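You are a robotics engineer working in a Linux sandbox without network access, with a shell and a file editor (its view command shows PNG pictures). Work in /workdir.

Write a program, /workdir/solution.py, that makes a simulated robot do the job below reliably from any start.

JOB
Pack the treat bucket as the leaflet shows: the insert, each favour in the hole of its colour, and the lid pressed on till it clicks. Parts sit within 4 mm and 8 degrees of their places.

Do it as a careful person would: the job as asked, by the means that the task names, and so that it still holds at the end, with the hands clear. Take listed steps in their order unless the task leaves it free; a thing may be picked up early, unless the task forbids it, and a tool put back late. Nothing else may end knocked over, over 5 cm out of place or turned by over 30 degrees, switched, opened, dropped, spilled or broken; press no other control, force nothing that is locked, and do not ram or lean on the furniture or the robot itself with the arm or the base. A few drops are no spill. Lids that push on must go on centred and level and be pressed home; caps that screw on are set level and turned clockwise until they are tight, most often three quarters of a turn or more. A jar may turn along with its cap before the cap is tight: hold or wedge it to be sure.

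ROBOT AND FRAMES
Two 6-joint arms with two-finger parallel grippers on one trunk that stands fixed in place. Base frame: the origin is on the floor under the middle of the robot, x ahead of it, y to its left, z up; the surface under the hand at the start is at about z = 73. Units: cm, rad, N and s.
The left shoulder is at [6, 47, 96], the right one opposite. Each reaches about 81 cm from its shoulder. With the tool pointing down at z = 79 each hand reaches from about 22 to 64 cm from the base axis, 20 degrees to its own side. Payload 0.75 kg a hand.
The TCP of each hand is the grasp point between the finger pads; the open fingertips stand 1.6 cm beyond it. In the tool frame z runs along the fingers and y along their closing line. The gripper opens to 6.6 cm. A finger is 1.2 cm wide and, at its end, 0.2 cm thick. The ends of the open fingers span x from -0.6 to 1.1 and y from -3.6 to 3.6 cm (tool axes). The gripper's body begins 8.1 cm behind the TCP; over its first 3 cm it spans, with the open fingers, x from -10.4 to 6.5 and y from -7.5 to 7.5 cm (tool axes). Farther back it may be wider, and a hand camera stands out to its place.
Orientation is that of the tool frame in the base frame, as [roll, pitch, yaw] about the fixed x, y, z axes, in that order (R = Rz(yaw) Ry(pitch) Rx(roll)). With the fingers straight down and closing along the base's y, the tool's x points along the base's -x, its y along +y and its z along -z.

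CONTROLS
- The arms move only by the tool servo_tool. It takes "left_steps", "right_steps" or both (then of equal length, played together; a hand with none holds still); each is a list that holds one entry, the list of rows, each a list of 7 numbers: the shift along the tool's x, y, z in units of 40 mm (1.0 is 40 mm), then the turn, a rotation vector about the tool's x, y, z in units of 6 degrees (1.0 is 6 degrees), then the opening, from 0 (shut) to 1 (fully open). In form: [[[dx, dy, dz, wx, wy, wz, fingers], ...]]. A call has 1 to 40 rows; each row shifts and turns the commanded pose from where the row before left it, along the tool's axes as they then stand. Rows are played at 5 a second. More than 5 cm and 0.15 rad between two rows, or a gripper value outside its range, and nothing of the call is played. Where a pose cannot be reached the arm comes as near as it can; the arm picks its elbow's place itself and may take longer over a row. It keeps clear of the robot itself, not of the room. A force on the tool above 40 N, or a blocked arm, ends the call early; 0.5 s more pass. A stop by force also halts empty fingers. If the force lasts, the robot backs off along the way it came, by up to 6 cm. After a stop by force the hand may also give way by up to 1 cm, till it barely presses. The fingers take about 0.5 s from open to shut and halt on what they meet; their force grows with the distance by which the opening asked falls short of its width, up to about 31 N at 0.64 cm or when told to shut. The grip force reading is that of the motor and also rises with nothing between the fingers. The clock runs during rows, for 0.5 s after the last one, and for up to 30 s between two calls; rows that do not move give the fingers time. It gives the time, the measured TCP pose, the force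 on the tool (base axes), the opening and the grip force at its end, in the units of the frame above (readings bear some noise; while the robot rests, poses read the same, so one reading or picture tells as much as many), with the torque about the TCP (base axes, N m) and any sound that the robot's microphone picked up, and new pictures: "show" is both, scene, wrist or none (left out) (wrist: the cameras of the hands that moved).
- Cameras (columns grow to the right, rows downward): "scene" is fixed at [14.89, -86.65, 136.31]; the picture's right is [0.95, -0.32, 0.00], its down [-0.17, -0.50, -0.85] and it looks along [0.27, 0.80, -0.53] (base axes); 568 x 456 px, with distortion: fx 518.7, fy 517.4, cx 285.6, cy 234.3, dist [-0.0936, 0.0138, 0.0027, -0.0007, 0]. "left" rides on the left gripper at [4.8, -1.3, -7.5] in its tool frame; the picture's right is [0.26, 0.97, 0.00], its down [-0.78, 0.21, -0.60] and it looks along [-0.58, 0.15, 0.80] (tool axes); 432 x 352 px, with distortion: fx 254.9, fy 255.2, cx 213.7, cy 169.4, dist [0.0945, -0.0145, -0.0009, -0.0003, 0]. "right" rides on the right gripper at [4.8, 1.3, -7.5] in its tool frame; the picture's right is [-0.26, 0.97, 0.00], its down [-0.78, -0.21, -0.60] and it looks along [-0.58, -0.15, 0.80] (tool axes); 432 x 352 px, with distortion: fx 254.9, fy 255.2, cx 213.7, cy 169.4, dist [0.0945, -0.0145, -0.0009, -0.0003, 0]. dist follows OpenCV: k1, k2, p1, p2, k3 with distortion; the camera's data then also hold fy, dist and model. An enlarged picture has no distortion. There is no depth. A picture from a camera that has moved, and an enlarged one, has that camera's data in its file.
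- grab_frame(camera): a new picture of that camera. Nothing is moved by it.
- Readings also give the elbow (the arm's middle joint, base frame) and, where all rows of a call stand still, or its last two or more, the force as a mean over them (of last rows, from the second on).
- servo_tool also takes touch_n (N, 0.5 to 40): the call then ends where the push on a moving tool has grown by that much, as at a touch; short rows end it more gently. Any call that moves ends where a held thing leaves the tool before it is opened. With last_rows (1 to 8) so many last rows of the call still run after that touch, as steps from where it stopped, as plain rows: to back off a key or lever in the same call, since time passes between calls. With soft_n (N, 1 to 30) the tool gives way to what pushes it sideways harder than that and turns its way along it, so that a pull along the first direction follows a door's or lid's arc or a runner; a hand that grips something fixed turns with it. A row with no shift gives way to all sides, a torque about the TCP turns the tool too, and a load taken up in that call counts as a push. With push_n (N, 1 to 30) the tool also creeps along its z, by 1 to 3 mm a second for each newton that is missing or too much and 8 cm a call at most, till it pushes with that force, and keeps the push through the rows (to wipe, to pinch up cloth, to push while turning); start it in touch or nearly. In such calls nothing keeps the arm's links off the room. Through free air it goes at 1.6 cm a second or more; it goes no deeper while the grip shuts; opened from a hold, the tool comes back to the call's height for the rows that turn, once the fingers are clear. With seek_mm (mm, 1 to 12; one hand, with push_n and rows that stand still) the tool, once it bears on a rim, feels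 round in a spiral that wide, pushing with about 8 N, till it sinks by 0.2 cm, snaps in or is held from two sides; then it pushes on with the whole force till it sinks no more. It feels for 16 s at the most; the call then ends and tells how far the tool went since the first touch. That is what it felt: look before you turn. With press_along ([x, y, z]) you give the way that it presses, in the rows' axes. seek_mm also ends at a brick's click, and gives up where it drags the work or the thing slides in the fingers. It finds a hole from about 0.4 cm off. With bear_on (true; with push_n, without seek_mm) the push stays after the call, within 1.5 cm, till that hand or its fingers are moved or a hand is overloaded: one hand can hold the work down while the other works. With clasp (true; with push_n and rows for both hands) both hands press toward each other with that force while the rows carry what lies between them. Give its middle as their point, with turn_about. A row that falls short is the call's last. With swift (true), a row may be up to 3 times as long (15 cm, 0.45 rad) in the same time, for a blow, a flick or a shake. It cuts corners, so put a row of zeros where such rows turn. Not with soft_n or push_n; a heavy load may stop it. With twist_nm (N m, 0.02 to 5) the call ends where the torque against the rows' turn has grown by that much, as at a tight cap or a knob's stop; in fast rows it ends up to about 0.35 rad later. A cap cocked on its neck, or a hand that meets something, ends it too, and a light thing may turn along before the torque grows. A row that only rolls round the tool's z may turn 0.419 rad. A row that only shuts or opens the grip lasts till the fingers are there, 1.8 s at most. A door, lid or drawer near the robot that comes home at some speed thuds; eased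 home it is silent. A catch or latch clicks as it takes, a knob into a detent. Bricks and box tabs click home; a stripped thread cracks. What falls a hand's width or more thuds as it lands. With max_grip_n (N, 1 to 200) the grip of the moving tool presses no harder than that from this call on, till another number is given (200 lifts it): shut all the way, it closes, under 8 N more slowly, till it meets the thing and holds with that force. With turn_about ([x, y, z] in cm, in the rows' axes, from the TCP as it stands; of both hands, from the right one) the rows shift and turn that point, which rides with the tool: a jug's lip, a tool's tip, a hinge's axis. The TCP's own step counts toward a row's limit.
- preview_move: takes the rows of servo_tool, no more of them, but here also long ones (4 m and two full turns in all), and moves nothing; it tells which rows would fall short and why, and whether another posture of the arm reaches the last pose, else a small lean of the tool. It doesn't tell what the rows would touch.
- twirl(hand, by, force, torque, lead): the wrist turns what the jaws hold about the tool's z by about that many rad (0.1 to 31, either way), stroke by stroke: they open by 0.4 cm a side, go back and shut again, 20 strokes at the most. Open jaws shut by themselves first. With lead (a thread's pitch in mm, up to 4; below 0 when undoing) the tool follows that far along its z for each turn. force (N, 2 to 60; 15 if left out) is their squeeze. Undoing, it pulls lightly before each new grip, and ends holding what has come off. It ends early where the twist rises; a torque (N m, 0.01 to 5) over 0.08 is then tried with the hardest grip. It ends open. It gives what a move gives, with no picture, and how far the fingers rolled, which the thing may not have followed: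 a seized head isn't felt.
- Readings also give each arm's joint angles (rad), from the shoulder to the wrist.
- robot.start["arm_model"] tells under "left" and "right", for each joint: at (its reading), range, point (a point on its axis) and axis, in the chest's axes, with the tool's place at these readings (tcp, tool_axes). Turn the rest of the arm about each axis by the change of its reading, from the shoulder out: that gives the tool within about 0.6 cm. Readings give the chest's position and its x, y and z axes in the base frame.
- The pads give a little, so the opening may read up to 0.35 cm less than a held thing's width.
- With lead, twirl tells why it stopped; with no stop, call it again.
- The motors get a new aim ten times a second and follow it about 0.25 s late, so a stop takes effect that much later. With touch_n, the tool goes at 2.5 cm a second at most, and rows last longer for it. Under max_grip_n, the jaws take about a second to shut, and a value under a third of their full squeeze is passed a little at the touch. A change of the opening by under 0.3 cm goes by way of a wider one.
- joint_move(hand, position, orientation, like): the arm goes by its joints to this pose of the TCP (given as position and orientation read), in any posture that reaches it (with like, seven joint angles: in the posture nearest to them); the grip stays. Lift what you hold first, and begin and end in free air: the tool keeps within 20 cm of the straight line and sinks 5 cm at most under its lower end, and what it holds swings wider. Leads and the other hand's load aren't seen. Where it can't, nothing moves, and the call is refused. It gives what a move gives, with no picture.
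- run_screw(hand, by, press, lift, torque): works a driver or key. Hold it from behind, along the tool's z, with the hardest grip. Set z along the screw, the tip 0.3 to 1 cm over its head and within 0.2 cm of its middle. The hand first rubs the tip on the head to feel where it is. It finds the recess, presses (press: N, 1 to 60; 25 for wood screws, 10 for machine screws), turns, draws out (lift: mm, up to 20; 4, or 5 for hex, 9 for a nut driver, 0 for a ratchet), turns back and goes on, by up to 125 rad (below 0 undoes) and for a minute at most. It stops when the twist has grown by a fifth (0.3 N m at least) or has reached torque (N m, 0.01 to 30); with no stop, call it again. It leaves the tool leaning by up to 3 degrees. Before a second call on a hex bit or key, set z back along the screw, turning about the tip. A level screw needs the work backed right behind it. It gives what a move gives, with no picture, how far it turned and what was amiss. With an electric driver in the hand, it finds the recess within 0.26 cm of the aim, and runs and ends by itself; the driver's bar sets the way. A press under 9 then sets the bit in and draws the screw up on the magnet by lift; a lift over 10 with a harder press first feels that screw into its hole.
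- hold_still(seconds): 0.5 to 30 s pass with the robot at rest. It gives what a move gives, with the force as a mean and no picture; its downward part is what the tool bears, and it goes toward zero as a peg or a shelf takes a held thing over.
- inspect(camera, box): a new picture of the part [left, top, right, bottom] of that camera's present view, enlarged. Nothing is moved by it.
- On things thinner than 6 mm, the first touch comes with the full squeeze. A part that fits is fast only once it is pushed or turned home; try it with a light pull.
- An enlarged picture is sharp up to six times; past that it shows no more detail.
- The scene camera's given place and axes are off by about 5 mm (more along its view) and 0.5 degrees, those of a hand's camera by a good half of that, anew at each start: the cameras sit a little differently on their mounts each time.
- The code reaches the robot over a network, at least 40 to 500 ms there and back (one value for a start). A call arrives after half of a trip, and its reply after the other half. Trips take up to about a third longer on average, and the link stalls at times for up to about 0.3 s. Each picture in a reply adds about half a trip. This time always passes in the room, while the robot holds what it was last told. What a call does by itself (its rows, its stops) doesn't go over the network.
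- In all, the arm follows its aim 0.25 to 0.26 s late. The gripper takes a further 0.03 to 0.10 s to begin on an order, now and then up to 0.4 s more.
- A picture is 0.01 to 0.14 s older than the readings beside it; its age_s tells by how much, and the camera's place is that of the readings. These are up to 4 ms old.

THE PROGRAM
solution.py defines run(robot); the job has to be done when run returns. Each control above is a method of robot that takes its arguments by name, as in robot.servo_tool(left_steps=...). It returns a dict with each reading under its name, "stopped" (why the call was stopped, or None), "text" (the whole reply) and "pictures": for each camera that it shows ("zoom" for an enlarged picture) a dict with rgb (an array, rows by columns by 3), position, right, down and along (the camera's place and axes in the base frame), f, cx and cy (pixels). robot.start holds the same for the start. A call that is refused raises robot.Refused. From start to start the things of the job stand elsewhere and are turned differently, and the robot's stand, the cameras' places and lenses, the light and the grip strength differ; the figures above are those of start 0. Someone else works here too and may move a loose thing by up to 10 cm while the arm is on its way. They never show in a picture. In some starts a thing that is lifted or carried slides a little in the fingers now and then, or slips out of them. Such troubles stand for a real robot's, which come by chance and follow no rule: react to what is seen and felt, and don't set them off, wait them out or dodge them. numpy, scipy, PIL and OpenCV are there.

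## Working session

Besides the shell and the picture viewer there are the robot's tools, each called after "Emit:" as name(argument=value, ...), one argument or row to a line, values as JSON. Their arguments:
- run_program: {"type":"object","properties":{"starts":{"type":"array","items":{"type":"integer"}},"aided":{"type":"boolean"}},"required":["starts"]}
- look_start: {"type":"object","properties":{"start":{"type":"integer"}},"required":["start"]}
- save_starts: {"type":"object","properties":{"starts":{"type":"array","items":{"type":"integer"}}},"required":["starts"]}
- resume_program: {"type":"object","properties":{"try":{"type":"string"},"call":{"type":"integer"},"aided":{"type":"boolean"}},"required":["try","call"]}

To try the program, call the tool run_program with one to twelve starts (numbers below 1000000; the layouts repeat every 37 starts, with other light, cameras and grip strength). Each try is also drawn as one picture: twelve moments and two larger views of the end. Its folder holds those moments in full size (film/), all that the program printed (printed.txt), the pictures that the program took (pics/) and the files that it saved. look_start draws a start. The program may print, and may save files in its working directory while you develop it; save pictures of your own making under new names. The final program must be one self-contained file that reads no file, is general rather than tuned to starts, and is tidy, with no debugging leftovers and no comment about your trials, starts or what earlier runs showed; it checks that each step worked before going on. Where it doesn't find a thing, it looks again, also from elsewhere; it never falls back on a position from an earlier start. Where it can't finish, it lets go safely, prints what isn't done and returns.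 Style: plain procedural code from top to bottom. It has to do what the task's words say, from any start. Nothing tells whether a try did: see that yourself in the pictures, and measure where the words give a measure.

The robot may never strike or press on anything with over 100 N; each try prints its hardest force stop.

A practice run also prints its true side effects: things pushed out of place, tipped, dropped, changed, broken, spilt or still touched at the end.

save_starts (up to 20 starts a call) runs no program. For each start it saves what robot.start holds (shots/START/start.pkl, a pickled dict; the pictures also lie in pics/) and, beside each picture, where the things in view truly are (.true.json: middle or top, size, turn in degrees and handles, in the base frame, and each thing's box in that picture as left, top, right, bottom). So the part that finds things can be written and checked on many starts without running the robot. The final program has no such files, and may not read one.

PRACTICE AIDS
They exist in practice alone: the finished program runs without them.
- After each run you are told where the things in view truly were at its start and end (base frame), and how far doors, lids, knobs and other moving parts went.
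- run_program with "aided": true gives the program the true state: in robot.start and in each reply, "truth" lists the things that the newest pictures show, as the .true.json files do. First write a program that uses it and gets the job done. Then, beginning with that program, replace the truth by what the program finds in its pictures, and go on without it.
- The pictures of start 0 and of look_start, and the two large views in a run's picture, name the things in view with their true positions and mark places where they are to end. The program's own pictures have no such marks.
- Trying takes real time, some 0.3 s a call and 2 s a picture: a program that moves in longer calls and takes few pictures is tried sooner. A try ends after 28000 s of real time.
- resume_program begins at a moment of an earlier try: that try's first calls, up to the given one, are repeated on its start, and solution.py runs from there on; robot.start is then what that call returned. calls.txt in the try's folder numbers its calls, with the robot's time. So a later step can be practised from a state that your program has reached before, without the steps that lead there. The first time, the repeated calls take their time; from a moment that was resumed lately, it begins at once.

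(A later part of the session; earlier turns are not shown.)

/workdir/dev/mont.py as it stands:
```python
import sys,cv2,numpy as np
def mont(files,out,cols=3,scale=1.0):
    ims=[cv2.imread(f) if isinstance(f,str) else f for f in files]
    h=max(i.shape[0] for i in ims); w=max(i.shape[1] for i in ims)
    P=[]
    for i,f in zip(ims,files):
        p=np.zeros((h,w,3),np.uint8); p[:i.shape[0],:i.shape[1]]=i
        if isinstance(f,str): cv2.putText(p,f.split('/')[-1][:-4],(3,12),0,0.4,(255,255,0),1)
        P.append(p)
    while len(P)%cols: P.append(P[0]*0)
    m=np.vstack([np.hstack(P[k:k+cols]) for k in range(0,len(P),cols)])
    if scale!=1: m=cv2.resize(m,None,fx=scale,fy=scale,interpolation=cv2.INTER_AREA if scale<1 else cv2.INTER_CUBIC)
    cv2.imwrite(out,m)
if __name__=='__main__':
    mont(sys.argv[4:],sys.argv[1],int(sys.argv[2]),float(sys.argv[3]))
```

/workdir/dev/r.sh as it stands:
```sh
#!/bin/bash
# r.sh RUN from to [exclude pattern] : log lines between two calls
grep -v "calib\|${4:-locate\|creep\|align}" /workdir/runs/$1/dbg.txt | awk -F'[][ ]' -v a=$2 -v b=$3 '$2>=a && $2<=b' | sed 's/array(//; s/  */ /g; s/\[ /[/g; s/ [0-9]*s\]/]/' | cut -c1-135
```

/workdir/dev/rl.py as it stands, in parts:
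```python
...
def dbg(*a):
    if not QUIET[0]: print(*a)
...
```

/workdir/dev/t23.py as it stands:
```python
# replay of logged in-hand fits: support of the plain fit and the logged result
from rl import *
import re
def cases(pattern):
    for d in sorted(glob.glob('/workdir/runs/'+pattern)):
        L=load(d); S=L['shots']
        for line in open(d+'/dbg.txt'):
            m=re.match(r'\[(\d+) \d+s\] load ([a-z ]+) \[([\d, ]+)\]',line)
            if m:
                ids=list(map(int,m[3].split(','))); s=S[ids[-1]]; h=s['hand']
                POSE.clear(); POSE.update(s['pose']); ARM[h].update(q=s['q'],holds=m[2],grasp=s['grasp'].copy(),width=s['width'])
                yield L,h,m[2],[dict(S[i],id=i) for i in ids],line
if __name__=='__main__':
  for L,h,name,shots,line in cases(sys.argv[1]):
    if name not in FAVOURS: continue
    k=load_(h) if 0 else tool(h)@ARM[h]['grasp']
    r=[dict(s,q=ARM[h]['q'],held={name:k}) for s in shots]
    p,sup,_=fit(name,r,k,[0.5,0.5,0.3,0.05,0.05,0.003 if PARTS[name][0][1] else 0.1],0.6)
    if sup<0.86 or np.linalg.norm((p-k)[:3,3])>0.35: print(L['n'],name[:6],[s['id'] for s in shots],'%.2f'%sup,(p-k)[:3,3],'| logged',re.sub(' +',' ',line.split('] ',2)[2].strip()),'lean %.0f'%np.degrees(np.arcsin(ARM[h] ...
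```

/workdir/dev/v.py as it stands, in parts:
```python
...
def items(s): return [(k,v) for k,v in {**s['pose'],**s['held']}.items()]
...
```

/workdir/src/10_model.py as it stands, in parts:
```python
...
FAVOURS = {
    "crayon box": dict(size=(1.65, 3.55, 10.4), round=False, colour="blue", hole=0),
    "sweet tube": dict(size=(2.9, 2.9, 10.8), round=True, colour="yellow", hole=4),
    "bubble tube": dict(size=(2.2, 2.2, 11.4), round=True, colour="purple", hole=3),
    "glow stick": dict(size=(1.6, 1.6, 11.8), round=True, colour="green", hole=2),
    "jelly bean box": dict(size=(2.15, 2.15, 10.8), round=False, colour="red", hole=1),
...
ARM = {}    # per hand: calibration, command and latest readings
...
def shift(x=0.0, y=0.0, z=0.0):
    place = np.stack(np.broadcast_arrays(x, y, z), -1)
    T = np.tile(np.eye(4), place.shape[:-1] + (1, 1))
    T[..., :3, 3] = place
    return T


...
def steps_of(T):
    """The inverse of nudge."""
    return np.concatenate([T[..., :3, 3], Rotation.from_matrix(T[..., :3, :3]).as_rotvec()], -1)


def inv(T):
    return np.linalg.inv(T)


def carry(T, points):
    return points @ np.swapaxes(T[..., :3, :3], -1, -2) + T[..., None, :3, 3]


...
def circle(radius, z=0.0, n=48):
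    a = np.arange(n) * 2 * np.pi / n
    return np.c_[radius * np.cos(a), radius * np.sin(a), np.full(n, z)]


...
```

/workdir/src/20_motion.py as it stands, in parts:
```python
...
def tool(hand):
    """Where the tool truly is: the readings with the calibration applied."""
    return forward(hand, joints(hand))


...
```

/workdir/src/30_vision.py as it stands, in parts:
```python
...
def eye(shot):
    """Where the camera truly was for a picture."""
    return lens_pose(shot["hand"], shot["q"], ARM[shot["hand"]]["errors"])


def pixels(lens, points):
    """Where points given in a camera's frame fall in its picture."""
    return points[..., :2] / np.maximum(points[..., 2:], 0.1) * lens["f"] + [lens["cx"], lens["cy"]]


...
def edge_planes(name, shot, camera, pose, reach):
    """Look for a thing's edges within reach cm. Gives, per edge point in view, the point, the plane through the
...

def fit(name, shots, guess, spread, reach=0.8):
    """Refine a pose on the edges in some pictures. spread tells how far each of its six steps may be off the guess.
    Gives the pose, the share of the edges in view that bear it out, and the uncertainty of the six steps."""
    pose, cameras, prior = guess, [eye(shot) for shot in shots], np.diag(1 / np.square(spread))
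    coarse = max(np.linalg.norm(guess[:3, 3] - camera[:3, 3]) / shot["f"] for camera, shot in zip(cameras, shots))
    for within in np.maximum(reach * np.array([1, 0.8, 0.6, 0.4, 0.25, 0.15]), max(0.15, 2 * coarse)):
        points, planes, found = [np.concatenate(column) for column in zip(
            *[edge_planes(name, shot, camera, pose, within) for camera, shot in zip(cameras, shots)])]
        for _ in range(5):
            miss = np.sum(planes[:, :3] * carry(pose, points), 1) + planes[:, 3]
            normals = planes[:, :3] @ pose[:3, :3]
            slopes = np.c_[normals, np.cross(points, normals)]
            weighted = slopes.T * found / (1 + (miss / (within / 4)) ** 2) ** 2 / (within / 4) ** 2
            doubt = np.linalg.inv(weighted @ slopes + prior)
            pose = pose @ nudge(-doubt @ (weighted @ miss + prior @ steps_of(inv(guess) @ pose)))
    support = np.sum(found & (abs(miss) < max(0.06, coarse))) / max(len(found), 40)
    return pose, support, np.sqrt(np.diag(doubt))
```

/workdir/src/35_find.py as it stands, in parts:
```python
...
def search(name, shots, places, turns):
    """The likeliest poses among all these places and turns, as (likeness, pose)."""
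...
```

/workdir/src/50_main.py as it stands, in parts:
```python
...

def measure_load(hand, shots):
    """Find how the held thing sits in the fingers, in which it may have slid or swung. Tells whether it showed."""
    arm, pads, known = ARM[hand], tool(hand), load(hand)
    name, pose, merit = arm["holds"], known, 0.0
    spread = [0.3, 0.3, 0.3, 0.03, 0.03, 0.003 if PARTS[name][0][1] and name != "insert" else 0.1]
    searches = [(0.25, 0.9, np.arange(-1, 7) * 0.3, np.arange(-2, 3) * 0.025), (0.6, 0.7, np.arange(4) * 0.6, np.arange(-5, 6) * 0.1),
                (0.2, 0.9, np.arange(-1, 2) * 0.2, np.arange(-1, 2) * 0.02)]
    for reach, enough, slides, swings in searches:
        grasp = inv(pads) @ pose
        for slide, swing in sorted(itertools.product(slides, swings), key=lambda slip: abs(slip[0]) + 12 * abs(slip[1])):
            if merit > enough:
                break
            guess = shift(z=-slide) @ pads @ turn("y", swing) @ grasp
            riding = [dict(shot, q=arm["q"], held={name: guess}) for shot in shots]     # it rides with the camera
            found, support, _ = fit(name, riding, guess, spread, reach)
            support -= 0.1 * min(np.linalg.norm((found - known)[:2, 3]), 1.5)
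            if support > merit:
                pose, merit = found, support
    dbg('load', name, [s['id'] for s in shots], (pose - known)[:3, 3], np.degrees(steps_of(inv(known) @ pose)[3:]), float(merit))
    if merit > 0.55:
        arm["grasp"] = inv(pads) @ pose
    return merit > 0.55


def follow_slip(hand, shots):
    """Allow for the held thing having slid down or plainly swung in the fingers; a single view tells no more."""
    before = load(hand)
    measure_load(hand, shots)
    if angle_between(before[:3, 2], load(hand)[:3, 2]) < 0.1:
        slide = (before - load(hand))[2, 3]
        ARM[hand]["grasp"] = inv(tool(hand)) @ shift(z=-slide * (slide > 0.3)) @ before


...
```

```bash
cd /workdir; dev/r.sh 019_start39 540 712 | grep -v "creep\|align" | cut -c1-170 | head -60
```

```text
[542] CHOOSE jelly bean box 1.63 right True ([44.06, -23.44, 75.03]), 0)
[546] sight right jelly bean box [138] [-0.37 0.31 0.02] [-0.36 1.95 0.05] [0.71 0.97]
[551] sight right jelly bean box [141] [-0.02 -0.04 -0.01] [0. 0.19 -0.35] [0.71]
[554] gripped jelly bean box 2.08 [-0.08 0.07 0.1 -0. -0. 0. ]
[563] aim insert [146] [-0.13 0.03 0.14] [0.18 -0.04 1.81] 0.95 [0.09 0.09 0.17]
[563] load jelly bean box [144, 145] [-0.19 -0.14 -0.54] [-0.89 -0.47 -0.69] 0.85
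[565] load jelly bean box [147] [0.07 0.17 0.48] [0.53 -0.19 2.1 ] 0.95
[565] aim: out of view [147]
[570] aim insert [148, 149] [0.14 0.02 -0.24] [-0.96 0.36 -1.63] 0.93 [0.02 0.02 0.07]
[590] BLOCKED 0 [-0.02 0.01 -0.37] 150
[598] aim insert [155] [0.03 0.09 0.27] [0.45 -0.16 -0.61] 0.95 [0.09 0.08 0.17]
[598] load jelly bean box [153, 154] [0.01 0.01 -0.02] [-0.08 0.06 0.16] 0.87
[600] load jelly bean box [156] [0.08 0.16 0.5 ] [0.57 -0.17 1.78] 0.94
[600] aim: out of view [156]
[605] aim insert [157, 158] [-0.02 -0.06 -0.25] [-0.55 0.33 0.61] 0.92 [0.02 0.02 0.07]
[621] BLOCKED 0 [0.03 -0.11 -0.4 ] 159
[629] aim insert [164] [0.06 0.05 0.19] [0.33 -0.11 -0.5 ] 0.95 [0.09 0.08 0.17]
[629] load jelly bean box [162, 163] [0.01 0. 0. ] [0.01 0.01 -0.17] 0.86
[631] load jelly bean box [165] [0.11 0.17 0.5 ] [0.57 0.11 1.41] 0.96
[631] aim insert [165] [-0.13 0. -0.23] [-0.51 0.05 1.05] 0.91 [0.05 0.05 0.13]
[636] aim insert [166, 167] [0.03 -0.05 0.02] [0.21 -0.04 -0.53] 0.94 [0.02 0.02 0.07]
[647] BLOCKED 0 [0.08 0.03 -0.42] 168
[655] aim: out of view [173]
[655] load jelly bean box [171, 172] [0.01 -0.01 -0.04] [-0.07 0.13 0.03] 0.85
[657] load jelly bean box [174] [0.1 0.15 0.54] [0.75 -0.09 1.67] 0.93
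[657] aim insert [174] [0.04 0.03 -0.04] [0.02 0.14 -0.11] 0.92 [0.05 0.04 0.12]
[662] aim insert [175, 176] [-0.04 0.01 0.08] [-0.07 -0.01 0.22] 0.94 [0.03 0.02 0.07]
[673] BLOCKED 0.12 [0.29 0.06 -0.48] 177
[673] PUT FAILED 2.08
[681] aim insert [182] [0.06 0.04 0.27] [0.44 -0.16 -0.8 ] 0.97 [0.09 0.08 0.18]
[681] load jelly bean box [180, 181] [0.15 0.14 0.56] [0.88 0.22 0.51] 0.85
[683] load jelly bean box [183] [-0.01 0.02 -0.02] [-0.12 0.18 1.22] 0.97
[683] aim: out of view [183]
[687] aim insert [184, 185] [-0.03 -0.07 -0.22] [-0.38 0.14 0.6 ] 0.96 [0.02 0.02 0.07]
[710] landed [0.03 -0. -0.02] [0.05 0.32 -0.08]
```

```bash
cd /workdir; dev/r.sh 019_start58 430 600 | grep -v "creep\|align" | cut -c1-170 | head -60; cat dev/t15.py; cat dev/v.py
```

```text
[430] landed [0.11 0.05 0.01] [-0.09 -0.39 0.02]
[434] sight right glow stick [113] [-0.13 -0.03 0.11] [0.47 0.26 -0. ] [0.95]
[434] at its place glow stick [-0.07 -0.03 0.1 ] [0.29 -0.03 -0.03]
[434] CHOOSE jelly bean box 4.27 right True ([37.07, -25.01, 75. ]), 5)
[437] sight right jelly bean box [114] [-0.07 0.11 -0.15] [-0.23 0.6 3.94] [0.76 0.86]
[442] sight right jelly bean box [117] [0.23 0.01 0.19] [-0.42 -0.36 -4.04] [0.95]
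[448] gripped jelly bean box 2.10 [-0.06 0. -0.3 -0. 0. -0. ]
[457] aim: out of view [122]
[457] load jelly bean box [120, 121] [-0.24 0.12 -0.01] [0.6 -1.25 -0.07] 0.96
[459] load jelly bean box [123] [0.02 -0.02 -0. ] [-0.07 0.25 0.07] 0.94
[459] aim: out of view [123]
[464] aim insert [124, 125] [0.07 0.1 0.01] [-0.03 -0.12 0.2 ] 0.89 [0.07 0.08 0.1 ]
[475] BLOCKED 0 [0.08 -0.02 -0.03] 126
[483] aim insert [131] [0. -0. 0.09] [0.18 -0.1 -0.15] 0.88 [0.09 0.09 0.17]
[483] load jelly bean box [129, 130] [-0.02 -0.13 -0.22] [0.27 0.91 -1.83] 0.83
[485] load jelly bean box [132] [0.06 -0.02 0.02] [-0.17 -0.02 2.28] 0.94
[485] aim: out of view [132]
[489] aim insert [133, 134] [0.02 -0.04 -0.13] [-0.9 0.23 0.01] 0.91 [0.04 0.03 0.08]
[501] BLOCKED 0 [0.17 0.11 0.03] 135
[509] aim: out of view [140]
[509] load jelly bean box [138, 139] [-0.23 -0.11 -0.49] [0.08 1.09 0.69] 0.84
[511] load jelly bean box [141] [0.13 -0.04 0.52] [0.84 -0.68 1.74] 0.95
[511] aim: out of view [141]
[516] aim insert [142, 143] [-0.04 -0.02 -0.05] [-0.01 0. 0.11] 0.98 [0.03 0.03 0.08]
[531] BLOCKED 0 [0.05 0.04 -0.38] 144
[539] aim: out of view [149]
[539] load jelly bean box [147, 148] [-0.02 0.01 -0.07] [-0.12 0.04 0.39] 0.85
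[541] load jelly bean box [150] [0.14 -0.02 0.58] [0.96 -0.82 1.06] 0.91
[541] aim: out of view [150]
[546] aim insert [151, 152] [-0.01 0.01 -0. ] [-0.08 -0.06 0.16] 0.94 [0.04 0.03 0.08]
[561] BLOCKED 0.12 [0.15 -0.05 -0.41] 153
[561] PUT FAILED 2.06
[569] aim: out of view [158]
[569] load jelly bean box [156, 157] [0.13 0.02 0.3 ] [0.84 -1.13 -0.03] 0.91
[571] load jelly bean box [159] [0.03 -0.02 0.02] [0.01 0.14 1.43] 0.98
[571] aim: out of view [159]
[576] aim insert [160, 161] [-0.03 -0.01 -0.02] [0.03 -0.12 -0.03] 0.91 [0.06 0.04 0.08]
[583] BLOCKED 0 [-0.03 -0.04 0.17] 162
[591] aim: out of view [167]
[591] load jelly bean box [165, 166] [0. -0. 0.01] [0.04 0.01 0.12] 0.89
[593] load jelly bean box [168] [0.03 -0.01 0.03] [-0.01 0.04 1.54] 0.94
[593] aim: out of view [168]
[597] aim insert [169, 170] [0.03 0.04 0.02] [-0.07 -0.13 -0.01] 0.93 [0.07 0.07 0.09]
from rl import *
L=load(sys.argv[1]); a,b=int(sys.argv[2]),int(sys.argv[3]); h=sys.argv[4]
for i in range(a,b):
    n,k,r=L['calls'][i]
    if h+'_position' not in r: print(i,n); continue
    q=unchain(h,read_pose(r,h)); T=forward(h,q+ARM[h]['errors'][:6])
    print(i,n,{x:(len(v[0]) if 'steps' in x else v) for x,v in k.items() if x not in('position','orientation','like')},T[:3,3],q,'str %.1f ease %.1f'%(stretch(h,T),ease(h,T)),np.array(r[h+'_wrist_force']),r[h+'_grip_width'],r['stopped'])
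# python dev/v.py RUN id id ... : shots with the poses believed when they were taken (or after, with +)
from rl import *
def items(s): return [(k,v) for k,v in {**s['pose'],**s['held']}.items()]
if __name__=='__main__':
    ims=[]
    for a in sys.argv[1:]:
        if 'start' in a: L=load(a); S=L['shots']; continue
        i=int(a.strip('+r')); s=S[i]
        it=[] if a.endswith('r') else items(S[min(i+1,len(S)-1)]) if a.endswith('+') else items(s)
        ims.append(draw(s,it,cam=s['eye'],text='%d:%s %s'%(L['n'],a,s['hand'])))
    mont(ims,'/workdir/out/a.png',min(len(ims),3 if len(ims) in (3,5,6,9) else 4 if len(ims)>4 else 2))
```

```bash
cd /workdir/dev; python v.py 019_start39 144 145+ 147 144r 145r 147r
```

```text
(no output)
```

View /workdir/out/a.png

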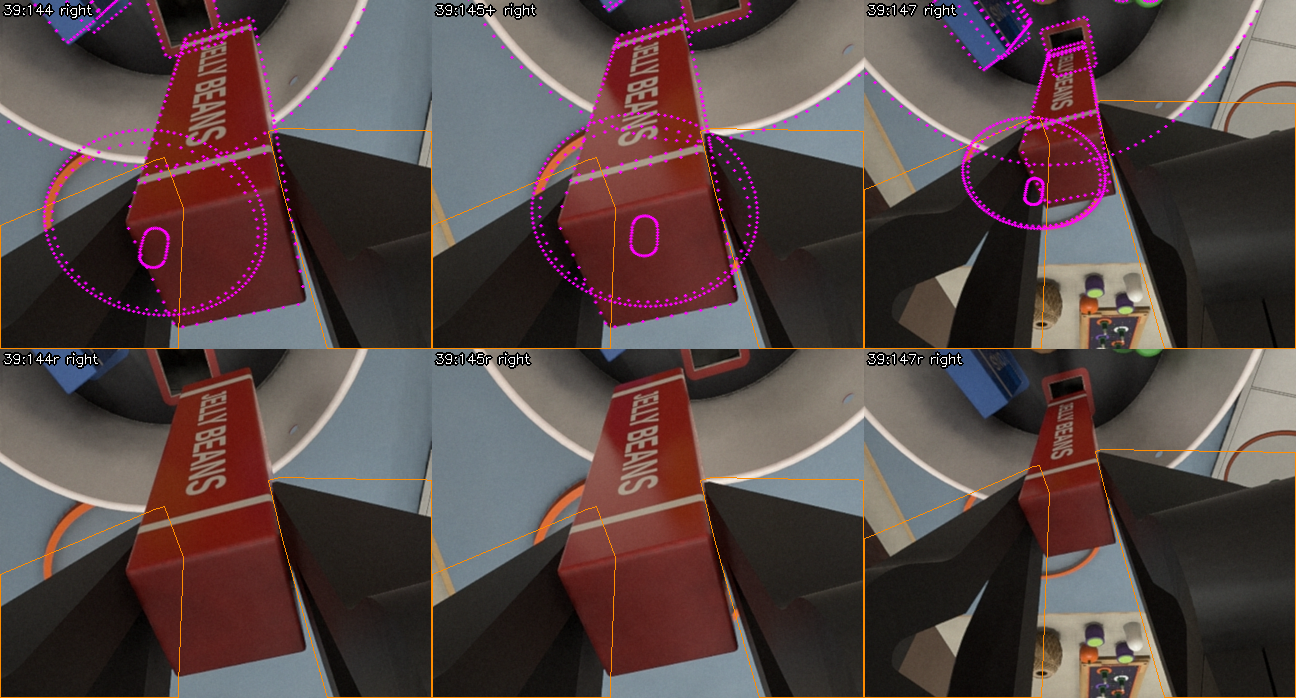

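```bash
cd /workdir/dev; cat rl.py; cat t30.py; cat t28.py | head -40
```

```text
from lib import *
import lib
QUIET=[True]
def dbg(*a):
    if not QUIET[0]: print(*a)
lib.dbg=dbg
def load(run):
    d=run if os.path.isdir(run) else glob.glob(f'/workdir/runs/{run}')[-1]
    L=pickle.load(open(d+'/log.pkl','rb')); ARM.update(L['arm']); WORK.update(L['work']); POSE.clear()
    for s in L['shots']: s['maps']={}; s.setdefault('held',{}); s.setdefault('near',None)
    n=int(d.rstrip('/').split('start')[-1]); L['n']=n; L['dir']=d
    L['T0']={t['name']:t for f in glob.glob(f'/workdir/shots/{n%37}/pics/*.true.json') for t in json.load(open(f))['things']}
    return L
def err(n,P,T):
    if P is None: return 'NONE'
    h=PARTS[n][0][0][2]/2 if n in FAVOURS else 0; c=np.array([[0,0,h]])
    e=(carry(P,c)-carry(T,c))[0]; a=np.degrees(angle_between(P[:3,2],T[:3,2])); y=''
    if n=='insert' or not PARTS[n][0][1]:
        m=360 if n=='insert' else 90 if 'jelly' in n else 180; y=' y%.0f'%((np.degrees(steps_of(inv(T)@P)[5])+m/2)%m-m/2)
    return '%.1f/%.1f t%.0f%s'%(np.hypot(*e[:2]),e[2],a,y)
_load=load
def load(run):
    L=_load(run)
    for t in L['start'].get('truth') or []: L['T0'][t['name']]=t
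    b=L['T0']['bucket kit board']
    if 'favour holder' not in L['T0']:
        c=(shift(*b['centre'])@turn('z',np.radians(b['yaw']+90))@shift(2.5,27.15))[:3,3]
        L['T0']['favour holder']=dict(b,centre=c,foot_top_z=[73.9,75.1])
    return L
# how each creep ended, and the worst stall in free air
import re,glob,sys,numpy as np
np.set_printoptions(precision=2,suppress=True,linewidth=200)
ends=[];stalls=[]
for d in sorted(sum((glob.glob('/workdir/runs/'+p) for p in sys.argv[1:]),[])):
    seq=[]
    for l in open(d+'/dbg.txt'):
        m=re.search(r'creep \[([^\]]+)\] \[([^\]]+)\] (\S+) \[([^\]]+)\]',l)
        if m: seq.append((float(m[1].split()[2]),float(m[3]),float(m[4].split()[2]))); continue
        if seq:
            a=np.array(seq); free=np.flatnonzero(a[:,1]==0.6)
            if len(free):
                for i in range(free[-1]):
                    if a[i,1]!=0.6: stalls.append((a[i,1],a[i,2]-a[[j for j in free if j<i] or [i],2].min(),a[i,0]))
            if a[-1,1]!=0.6: ends.append((a[-1,1],a[-1,2]-(a[free,2].min() if len(free) else a[0,2]),a[-1,0],'landed' in l))
            seq=[]
s=np.array(stalls); e=np.array(ends); e=e[e[:,3]>0]
print(len(s),'stalls: slack',np.percentile(s[:,0],[0,0.5,1,5,25]),'force',np.percentile(s[:,1],[75,95,99,99.5,100]))
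print(len(e),'landings: slack',np.percentile(e[:,0],[0,5,25,50,75,100]),'force',np.percentile(e[:,1],[0,1,5,25,50,75,100]),'z',np.percentile(e[:,2],[0,1,5,50,95,99,100]))
print(e[e[:,1]<3]); print(s[(s[:,1]>3.5)|(s[:,0]<0.08)])
# replay of the bucket's measurement under the held lid
from t23 import *
ims=[]
for L,h,name,shots,line in cases(sys.argv[1]):
    if name!='lid' or 'bucket' not in POSE: continue
    s=shots[0]; k=POSE['bucket']
    n=len(edge_planes('bucket',s,eye(s),k,0.3)[2])
    if s['held']['lid'][2,3]<88: continue
    p,sup,d=fit('bucket',shots,k,leeway('bucket',k,1.0),0.8)
    measure_load(h,shots); lid=tool(h)@ARM[h]['grasp']
    T=s['truth']; tr=np.array(T['bucket lid']['centre'][:2])-T['treat bucket']['centre'][:2]
    e0=(lid-k)[:2,3]-tr; e1=(lid-p)[:2,3]-tr
    print(L['n'],s['id'],'h%.1f'%(lid[2,3]-87.6),'n',n,'sup %.2f'%(sup*max(n,40)/max(n,1)),'d',d[:3],'move',(p-k)[:3,3],'err old %.2f new %.2f'%(np.hypot(*e0),np.hypot(*e1)))
    if L['n'] in (20,23): ims.append(draw(s,[('bucket',p),('lid',lid)],text='%d:%d'%(L['n'],s['id'])))
mont(ims[:6],'/workdir/out/a.png',3)
```

```bash
cd /workdir/dev; cat t23.py; cat lib.py | head -40
```

```text
# replay of logged in-hand fits: support of the plain fit and the logged result
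from rl import *
import re
def cases(pattern):
    for d in sorted(glob.glob('/workdir/runs/'+pattern)):
        L=load(d); S=L['shots']
        for line in open(d+'/dbg.txt'):
            m=re.match(r'\[(\d+) \d+s\] load ([a-z ]+) \[([\d, ]+)\]',line)
            if m:
                ids=list(map(int,m[3].split(','))); s=S[ids[-1]]; h=s['hand']
                POSE.clear(); POSE.update(s['pose']); ARM[h].update(q=s['q'],holds=m[2],grasp=s['grasp'].copy(),width=s['width'])
                yield L,h,m[2],[dict(S[i],id=i) for i in ids],line
if __name__=='__main__':
  for L,h,name,shots,line in cases(sys.argv[1]):
    if name not in FAVOURS: continue
    k=load_(h) if 0 else tool(h)@ARM[h]['grasp']
    r=[dict(s,q=ARM[h]['q'],held={name:k}) for s in shots]
    p,sup,_=fit(name,r,k,[0.5,0.5,0.3,0.05,0.05,0.003 if PARTS[name][0][1] else 0.1],0.6)
    if sup<0.86 or np.linalg.norm((p-k)[:3,3])>0.35: print(L['n'],name[:6],[s['id'] for s in shots],'%.2f'%sup,(p-k)[:3,3],'| logged',re.sub(' +',' ',line.split('] ',2)[2].strip()),'lean %.0f'%np.degrees(np.arcsin(ARM[h]['grasp'][0,3]/9.5)))
import glob,pickle,sys,os,json,time
sys.path.insert(0,'/workdir/dev')
from mont import mont
for f in sorted(glob.glob('/workdir/src/*.py')): exec(compile(open(f).read(),f,'exec'),globals())
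np.set_printoptions(precision=2,suppress=True,linewidth=220)
TN={'insert':'card insert','lid':'bucket lid','bucket':'treat bucket','holder':'favour holder'}
def true_pose(T,name):
    t=T[TN.get(name,name)]; yaw=np.radians(t['yaw']+90)
    if t['tilt']>45:
        return shift(*t['centre'])@turn('z',yaw)@turn('y',np.pi/2)@shift(z=-PARTS[name][0][0][2]/2)
    return shift(t['centre'][0],t['centre'][1],t['foot_top_z'][0])@turn('z',yaw)
def draw(shot,items,cam=None,k=1,text=''):
    im=cv2.resize(shot['rgb'][...,::-1],None,fx=k,fy=k,interpolation=cv2.INTER_CUBIC); cam=eye(shot) if cam is None else cam
    m=cv2.resize((layer(shot,'open')*255).astype(np.uint8),None,fx=k,fy=k)
    cv2.drawContours(im,cv2.findContours((m<128).astype(np.uint8),cv2.RETR_LIST,cv2.CHAIN_APPROX_NONE)[0],-1,(0,140,255),1)
    for name,pose in items:
        if name not in PARTS: continue
        tc=inv(cam)@pose
        for col,P,w,o in outline(name,inv(tc)[:3,3]):
            for u in pixels(shot,carry(tc,P)):
                if abs(u).max()<5000: cv2.circle(im,tuple(((u+0.5)*k*8-4).astype(int)),8,(255,0,255) if col!='purple' else (0,255,255),-1,cv2.LINE_AA,3)
    if text: cv2.putText(im,text,(3,14),0,0.45,(0,0,0),3); cv2.putText(im,text,(3,14),0,0.45,(255,255,255),1)
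    return im
```

```bash
cd /workdir/dev; export OMP_NUM_THREADS=1; cat > t34.py <<'E'
# all local optima of the in-hand fit for one logged case
from t23 import *
for L,h,name,shots,line in cases(sys.argv[1]):
    if shots[0]['id'] not in map(int,sys.argv[2:]): continue
    print(line.strip()); k=tool(h)@ARM[h]['grasp']; pads=tool(h)
    for slide in np.arange(-2,4)*0.3:
        g=shift(z=-slide)@k
        r=[dict(s,q=ARM[h]['q'],held={name:g}) for s in shots]
        p,sup,_=fit(name,r,g,[0.3,0.3,0.3,0.03,0.03,0.1],0.25)
        print('%.1f'%slide,(p-k)[:3,3],np.degrees(steps_of(inv(k)@p)[3:]),'%.2f'%sup,['%.2f'%fit(name,[x],p,[1e-3]*6,0.15)[1] for x in r])
E
python t34.py 019_start39 144 147 180; python t34.py 019_start58 138 141
```

```text
[563 770s] load jelly bean box [144, 145] [-0.19 -0.14 -0.54] [-0.89 -0.47 -0.69] 0.85
-0.6 [-0.08 -0.01 -0.02] [-0.09 -0.53  0.11] 0.82 ['0.84', '0.81']
-0.3 [-0.09 -0.01 -0.03] [-0.11 -0.57  0.11] 0.83 ['0.81', '0.81']
0.0 [-0.15 -0.03 -0.04] [-0.1  -1.1  -0.16] 0.85 ['0.84', '0.87']
0.3 [-0.19 -0.14 -0.52] [-0.85 -0.46 -0.79] 0.86 ['0.86', '0.86']
0.6 [-0.2  -0.2  -0.77] [-0.34 -0.57 -0.71] 0.73 ['0.74', '0.72']
0.9 [-0.2  -0.31 -1.25] [ 0.66 -0.74 -0.81] 0.75 ['0.77', '0.75']
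[565 774s] load jelly bean box [147] [0.07 0.17 0.48] [ 0.53 -0.19  2.1 ] 0.95
-0.6 [0.06 0.2  0.67] [-0.17  0.04  3.13] 0.76 ['0.76']
-0.3 [0.07 0.17 0.48] [ 0.53 -0.19  2.1 ] 0.97 ['0.97']
0.0 [-0.03 -0.01 -0.17] [-0.43  0.2   0.26] 0.77 ['0.77']
0.3 [-0.04 -0.   -0.16] [-0.41  0.03  0.53] 0.77 ['0.78']
0.6 [-0.05 -0.13 -0.67] [ 0.64 -0.33  1.23] 0.64 ['0.64']
0.9 [-0.05 -0.18 -0.88] [ 1.06 -0.49  1.36] 0.64 ['0.64']
[681 862s] load jelly bean box [180, 181] [0.15 0.14 0.56] [0.88 0.22 0.51] 0.85
-0.6 [0.01 0.02 0.09] [ 0.16 -0.1  -0.33] 0.82 ['0.88', '0.80']
-0.3 [0.15 0.14 0.56] [0.88 0.22 0.51] 0.87 ['0.86', '0.88']
0.0 [ 0.01 -0.   -0.04] [-0.05  0.13 -0.12] 0.81 ['0.84', '0.80']
0.3 [ 0.01 -0.01 -0.06] [-0.1   0.14 -0.04] 0.82 ['0.84', '0.79']
0.6 [ 0.01 -0.12 -0.53] [ 0.91 -0.06  0.29] 0.70 ['0.70', '0.70']
0.9 [ 0.   -0.19 -0.83] [ 1.46 -0.23  0.56] 0.72 ['0.72', '0.73']
[509 731s] load jelly bean box [138, 139] [-0.23 -0.11 -0.49] [0.08 1.09 0.69] 0.84
-0.6 [-0.02 -0.18  0.4 ] [1.62 0.2  1.31] 0.79 ['0.75', '0.77']
-0.3 [-0.11 -0.14  0.02] [0.96 0.52 1.51] 0.84 ['0.84', '0.84']
0.0 [-0.11 -0.14  0.02] [0.96 0.49 1.45] 0.85 ['0.83', '0.84']
0.3 [-0.11 -0.14  0.02] [0.95 0.48 1.46] 0.84 ['0.83', '0.85']
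0.6 [ 0.02 -0.21 -0.93] [0.94 0.65 0.18] 0.45 ['0.43', '0.47']
0.9 [-0.02 -0.2  -1.24] [-0.28  1.36  1.05] 0.42 ['0.39', '0.44']
[511 736s] load jelly bean box [141] [ 0.13 -0.04  0.52] [ 0.84 -0.68  1.74] 0.95
-0.6 [ 0.13 -0.04  0.52] [ 0.85 -0.66  1.71] 0.98 ['0.99']
-0.3 [ 0.13 -0.04  0.52] [ 0.84 -0.68  1.74] 0.97 ['0.99']
0.0 [ 0.    0.02 -0.11] [-0.32  0.14  0.56] 0.87 ['0.87']
0.3 [-0.02  0.02 -0.2 ] [-0.49  0.27  0.91] 0.86 ['0.86']
0.6 [-0.18  0.08 -0.66] [ 1.03 -0.72  1.87] 0.67 ['0.66']
0.9 [ 0.01  0.02 -0.8 ] [ 0.53 -0.29 -1.4 ] 0.59 ['0.59']
```

```bash
cd /workdir/dev; export OMP_NUM_THREADS=1; cat > t35.py <<'E'
# misses per edge point for two optima
from t23 import *
ims=[]
for L,h,name,shots,line in cases(sys.argv[1]):
    if shots[0]['id'] not in map(int,sys.argv[2:]): continue
    k=tool(h)@ARM[h]['grasp']
    for slide in (0,0.3):
        g=shift(z=-slide)@k
        r=[dict(s,q=ARM[h]['q'],held={name:g}) for s in shots]
        p,sup,_=fit(name,r,g,[0.3,0.3,0.3,0.03,0.03,0.1],0.25)
        s=r[-1]; pts,pl,f=edge_planes(name,s,eye(s),p,0.15); miss=np.sum(pl[:,:3]*carry(p,pts),1)+pl[:,3]
        im=cv2.resize(s['rgb'][...,::-1],None,fx=1.5,fy=1.5,interpolation=cv2.INTER_CUBIC)
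        for u,m,ff in zip(pixels(s,carry(inv(eye(s))@p,pts)),miss,f):
            cv2.circle(im,tuple(((u+.5)*1.5*8-4).astype(int)),12,(0,0,0) if not ff else (0,255,0) if abs(m)<0.06 else (255,0,255) if m>0 else (0,255,255),-1,cv2.LINE_AA,3)
        print(s['f'],s['rgb'].shape,len(pts),sup); ims.append(im)
cv2.imwrite('/workdir/out/a.png',np.hstack(ims[:2]))
E
python t35.py 019_start39 144
```

```text
486.3 (349, 432, 3) 90 0.85
486.3 (349, 432, 3) 96 0.859375
```

View /workdir/out/a.png

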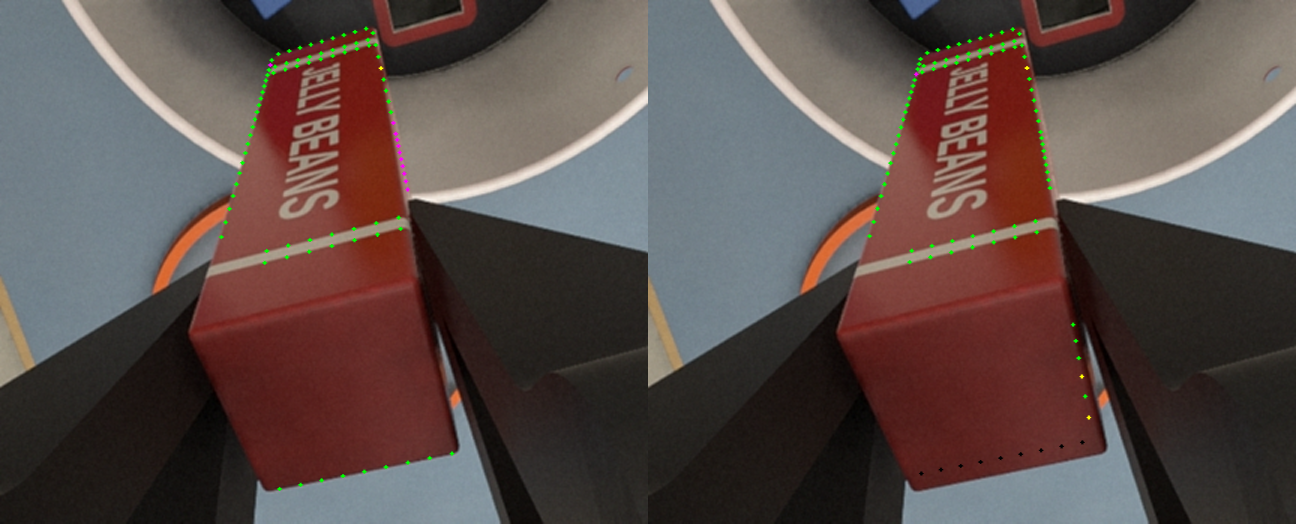

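```bash
cd /workdir/dev; export OMP_NUM_THREADS=1; cat > t36.py <<'E'
# in-hand fit variants on logged two-view cases
from t23 import *
import inspect as I
src=open('/workdir/src/50_main.py').read(); a=src.index('def measure_load'); b=src.index('def follow_slip'); base=src[a:b]
src=open('/workdir/src/30_vision.py').read(); a=src.index('def fit('); fsrc=src[a:]
G=lib.__dict__
exec(fsrc.replace('def fit(','def fit2(').replace("np.sum(found & (abs(miss) < max(0.06, coarse)))","np.sum(found * np.where(abs(miss) < max(0.06, coarse), 1, 0.5))"),G)
exec(base.replace('def measure_load','def ml_z').replace('(found - known)[:2, 3]','(found - known)[:3, 3]'),G)
exec(base.replace('def measure_load','def ml_g').replace('= fit(','= fit2(').replace('0.25, 0.9,','0.25, 0.94,').replace('0.6, 0.7,','0.6, 0.8,').replace('0.2, 0.9,','0.2, 0.94,'),G)
for L,h,name,shots,line in cases(sys.argv[1]):
    if name not in FAVOURS or len(shots)<2: continue
    g0=ARM[h]['grasp'].copy(); k=tool(h)@g0; wide=dict(L['shots'][shots[-1]['id']+1],id=0); res=[]
    for f,ss in ((measure_load,shots),(measure_load,shots+[wide]),(G['ml_z'],shots+[wide]),(G['ml_g'],shots)):
        ARM[h]['grasp']=g0.copy(); f(h,ss); res.append((tool(h)@ARM[h]['grasp']-k)[:3,3])
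    res=np.array(res)
    if np.ptp(res,axis=0).max()>0.12:
        txt=open(L['dir']+'/dbg.txt').read(); nxt=txt[txt.index(line)+len(line):]
        m=re.search(r'load [a-z ]+ \[\d+\] (\[[^\]]+\]) \[[^\]]+\] (\S+)',nxt); e=re.search(r'(BLOCKED \S+|landed) (\[[^\]]+\])',nxt)
        print(L['n'],name[:5],shots[0]['id'],*[re.sub(' +',' ',str(r)) for r in res],'| next',re.sub(' +',' ',m[1]),m[2],e[1],e[2].split()[-1],flush=True)
E
(timeout 560 python t36.py '019_*' > ../out/t36a.txt 2>&1 &) ; timeout 560 python t36.py '018_*' > ../out/t36b.txt 2>&1; sleep 5; cat ../out/t36a.txt ../out/t36b.txt | cut -c1-190
```

```text
39 jelly 144 [-0.19 -0.14 -0.54] [-0.08 -0.01 -0.04] [-0.08 -0.01 -0.04] [-0.16 -0.03 -0.04] | next [0.07 0.17 0.48] 0.95 BLOCKED 0 -0.37]
39 jelly 153 [ 0.01 0.01 -0.02] [0.1 0.11 0.48] [0.1 0.11 0.48] [0.13 0.13 0.51] | next [0.08 0.16 0.5 ] 0.94 BLOCKED 0 ]
39 jelly 162 [0.01 0. 0. ] [ 0.01 -0.01 -0.08] [ 0.01 -0.01 -0.08] [0.14 0.13 0.52] | next [0.11 0.17 0.5 ] 0.96 BLOCKED 0 -0.42]
39 jelly 171 [ 0.01 -0.01 -0.04] [ 0. -0.01 -0.08] [ 0. -0.01 -0.08] [0.12 0.13 0.52] | next [0.1 0.15 0.54] 0.93 BLOCKED 0.12 -0.48]
39 jelly 180 [0.15 0.14 0.56] [ 0. -0.01 -0.07] [ 0. -0.01 -0.06] [0.15 0.14 0.56] | next [-0.01 0.02 -0.02] 0.97 landed -0.02]
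45 glow  137 [0.09 0.01 0.04] [ 0.05 0.02 -0.23] [ 0.05 0.02 -0.23] [ 0.04 0.02 -0.23] | next [-0.01 0.05 -0.32] 0.88 landed -0.05]
51 jelly 150 [-0.14 0.01 -0.04] [-0.07 -0.03 -0.32] [-0.07 -0.03 -0.32] [-0.14 0.01 -0.05] | next [ 0.03 -0.03 -0.26] 0.93 BLOCKED 0 0.28]
54 bubbl 80 [-0.08 0.05 -0.15] [-0.08 0.08 -0.51] [-0.08 0.08 -0.48] [-0.08 0.07 -0.47] | next [ 0.08 0.09 -0.26] 0.80 landed 0.34]
```

```bash
cd /workdir; cat out/t36b.txt | head; cp -r src old/src_019; cd dev; cat ed.py; python -m pyflakes --version; python -m flake8 --version; python -m pylint --version
```

```text
import re
def sub(path, old, new):
    path='/workdir/src/'+path; s=open(path).read(); assert s.count(old)==1,(path,old[:60],s.count(old)); open(path,'w').write(s.replace(old,new))
def func(path,name,new):
    path='/workdir/src/'+path; s=open(path).read(); m=re.search(r'^def %s\(.*?(?=^\n\n\S|\Z)'%name,s,re.S|re.M); assert m,name
    open(path,'w').write(s[:m.start()]+new.strip('\n')+'\n'+s[m.end():] if new else s[:m.start()]+s[m.end()+2:])
python3.13: No module named pyflakes
python3.13: No module named flake8
python3.13: No module named pylint
```

```bash
cd /workdir/dev; cat > t37.py <<'E'
# total slide per carry, from logged grasps and landings
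import re,glob,numpy as np,collections
out=collections.defaultdict(list)
for d in sorted(glob.glob('/workdir/runs/01[2-9]_*')):
    try: lines=open(d+'/dbg.txt').read().split('\n')
    except: continue
    cur=None
    for l in lines:
        m=re.search(r'gripped ([a-z ]+) ',l)
        if m: cur=[m[1].strip(),0.0]; continue
        if not cur: continue
        m=re.search(r'load [a-z ]+ \[([\d, ]+)\] \[([^\]]+)\] \[[^\]]+\] (\S+)',l)
        if m and float(m[3])>0.55:
            z=float(m[2].split()[2])
            if ',' in m[1] or z<-0.3: cur[1]-=z
        m=re.search(r'landed \[([^\]]+)\]',l) or re.search(r'press \{[^}]+\} \[([^\]]+)\]',l)
        if m:
            cur[1]+=float(m[1].split()[2])
            if cur[1]>0.55: out[d.split('/')[-1]].append('%s %.1f'%(cur[0][:5],cur[1]))
            cur=None
        if 'DROPPED' in l: out[d.split('/')[-1]].append('DROP')
for k,v in out.items(): print(k,v)
print(len(glob.glob('/workdir/runs/01[2-9]_*')))
E
python t37.py
```

```text
012_start2 ['sweet 0.6']
012_start27 ['inser 1.0']
012_start9 ['crayo 1.3', 'bubbl 1.0']
014_start14 ['glow  4.9']
014_start2 ['crayo 4.9', 'crayo 5.0', 'crayo 4.9', 'sweet 1.7']
014_start27 ['crayo 4.7', 'crayo 4.7', 'crayo 4.8']
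015_start10 ['sweet 0.7']
015_start12 ['sweet 0.9']
015_start13 ['crayo 1.3']
015_start15 ['jelly 0.9']
015_start23 ['lid 0.7']
018_start26 ['sweet 1.7', 'bubbl 0.8', 'jelly 1.0']
018_start32 ['sweet 1.2']
018_start33 ['crayo 0.7', 'sweet 1.1', 'DROP']
018_start34 ['bubbl 1.6']
019_start40 ['sweet 1.9', 'bubbl 0.9']
019_start51 ['sweet 2.4']
019_start54 ['lid 1.2']
019_start58 ['jelly 0.6']
019_start65 ['inser 0.6', 'bubbl 1.5']
019_start79 ['sweet 1.8', 'jelly 0.7', 'lid 0.6']
53
```

```bash
cd /workdir; grep -n "DROP" -B22 -A22 runs/018_start33/dbg.txt | grep -v "creep\|align" | sed 's/array(//; s/  */ /g; s/\[ /[/g' | cut -c1-170; grep "sweet" runs/019_start51/dbg.txt | sed 's/array(//; s/  */ /g; s/\[ /[/g' | cut -c1-170; grep landed runs/019_start51/dbg.txt
```

```text
329-[662 875s] landed [0.02 -0.03 -0.14] [-0.08 -0.09 0.15]
330-[666 880s] sight right jelly bean box [176] [0.09 -0.03 -0.01] [0.42 0.21 0.1 ] [0.98]
331-[666 880s] at its place jelly bean box [0.12 0. -0.01] [0.34 0.11 0.36]
332-[666 880s] CHOOSE lid 1.81 right True ([28.57, -17.85, 87.6 ]), 0)
333-[669 885s] sight right lid [177] [-0.02 -0.02 0.03] [-0.43 0.61 -0. ] [0.86]
334-[674 889s] sight right lid [180] [0.1 -0.04 0.13] [-0.2 0.03 0. ] [0.75]
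335-[678 895s] gripped lid 2.53 [0.14 -0.07 0.19 0. 0. 0. ]
336:[678 895s] DROPPED lid 2.53 [35.13 -43.11 73.63]
337-[678 895s] CHOOSE lid 2.42 right True ([28.57, -17.85, 87.6 ]), 0)
338-[681 902s] sight right lid [181] [-0.48 0.14 -0. ] [-0.02 -0.01 -0. ] [0.07]
339-[683 907s] sight right lid [182] [0.37 -0.52 0.13] [-0.09 -0.42 -0. ] [0.06]
340-[685 910s] sight right lid [183] [-0.2 0.4 -0.01] [-0.02 -0.03 0. ] [0.03]
341-[692 919s] locate lid None None 0.00
342-[706 944s] locate lid [34.96 -43.1 73.56] [-0. -0.02 1. ] 0.90
343-[708 950s] sight right lid [193] [0.06 -0.09 -0.07] [-1.13 0. 0. ] [0.87]
344-[708 950s] CHOOSE lid 1.80 right True ([28.57, -17.85, 87.6 ]), 0)
345-[711 954s] sight right lid [194] [0.04 0.09 -0.01] [-0.02 0.04 0. ] [0.85]
346-[716 959s] sight right lid [197] [0.08 0.01 0.15] [-0.15 0.72 -0. ] [0.77]
347-[721 966s] gripped lid 2.30 [-0.07 -0.01 0.07 0. 0. -0. ]
348-[726 971s] aim bucket [200] [-0.05 -0.05 -0.04] [-0.43 -0.08 -0. ] 1.00 [0.07 0.08 0.03]
349-[726 971s] load lid [200] [-0.16 -0.03 0.04] [0.44 -0.12 -0.02] 0.85
350-[728 976s] load lid [201] [0. -0. -0.] [-0.02 -0.01 -0.02] 0.82
[89 208s] locate sweet tube [60.47 21.52 73.63] [0. 0.01 1. ] 0.77
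[97 227s] sight left sweet tube [41] [-0.3 0.35 0.31] [0.43 -0.23 0. ] [0.99]
[252 466s] CHOOSE sweet tube 5.95 left False ([32.42, -6.23, 73.9 ]), 10)
[256 478s] sight left sweet tube [77] [0.08 -0.13 0.03] [-0.14 -0.04 -0. ] [0.99]
[261 483s] sight left sweet tube [80] [0.04 0.09 0.04] [0.07 0.25 -0. ] [1.01]
[267 493s] gripped sweet tube 2.76 [-0.06 -0.26 -0.1 0.01 -0. 0. ]
[273 503s] load sweet tube [83] [0.02 0.07 -2.38] [0.06 0.43 -0. ] 0.94
[285 518s] CHOOSE sweet tube 1.95 right True ([44.88, -18.28, 75.03]), 0)
[289 532s] sight right sweet tube [84] [-0.18 0.27 0.03] [0.63 0.56 0. ] [0.94]
[294 537s] sight right sweet tube [87] [0.06 0.06 0.09] [-0.04 -0.05 0. ] [0.94]
[298 544s] gripped sweet tube 2.76 [0.06 -0.11 0.23 -0. 0. -0. ]
[307 559s] load sweet tube [90, 91] [0.17 0. -0.13] [-0.04 0.99 0.02] 0.93
[309 562s] load sweet tube [93] [0.01 0.03 0. ] [-0.09 0.01 0.03] 0.78
[340 595s] sight right sweet tube [96] [-0.04 -0.04 0.11] [0.35 -0.55 0. ] [0.89]
[340 595s] at its place sweet tube [-0.05 0.07 0.11] [0.38 -0.36 0.01]
[147 306s] landed [-0.04 -0.04  0.02] [ 0.42  0.13 -0.16]
[193 380s] landed [ 1.37 -1.33 -0.06] [-1.33 -1.65  1.15]
[248 460s] landed [ 0.04  0.05 -0.09] [-0.23 -0.55 -0.16]
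[282 513s] landed [ 0.2  -0.4   0.01] [-0.49 -0.62  0.07]
[336 590s] landed [ 0.01 -0.06  0.05] [0.02 0.2  0.13]
[367 634s] landed [0.29 0.19 0.13] [ 0.52 -0.41  0.05]
[424 703s] landed [ 0.06 -0.04  0.06] [0.04 0.24 0.11]
[461 755s] landed [ 0.17 -0.17 -0.02] [-0.14 -0.21  0.01]
[517 830s] landed [ 0.1   0.02 -0.01] [-0.03 -0.28 -0.18]
[553 880s] landed [ 0.1  -0.11 -0.14] [-0.32  0.04 -0.12]
[624 968s] landed [0.05 0.11 0.09] [ 0.22 -0.22  0.19]
```

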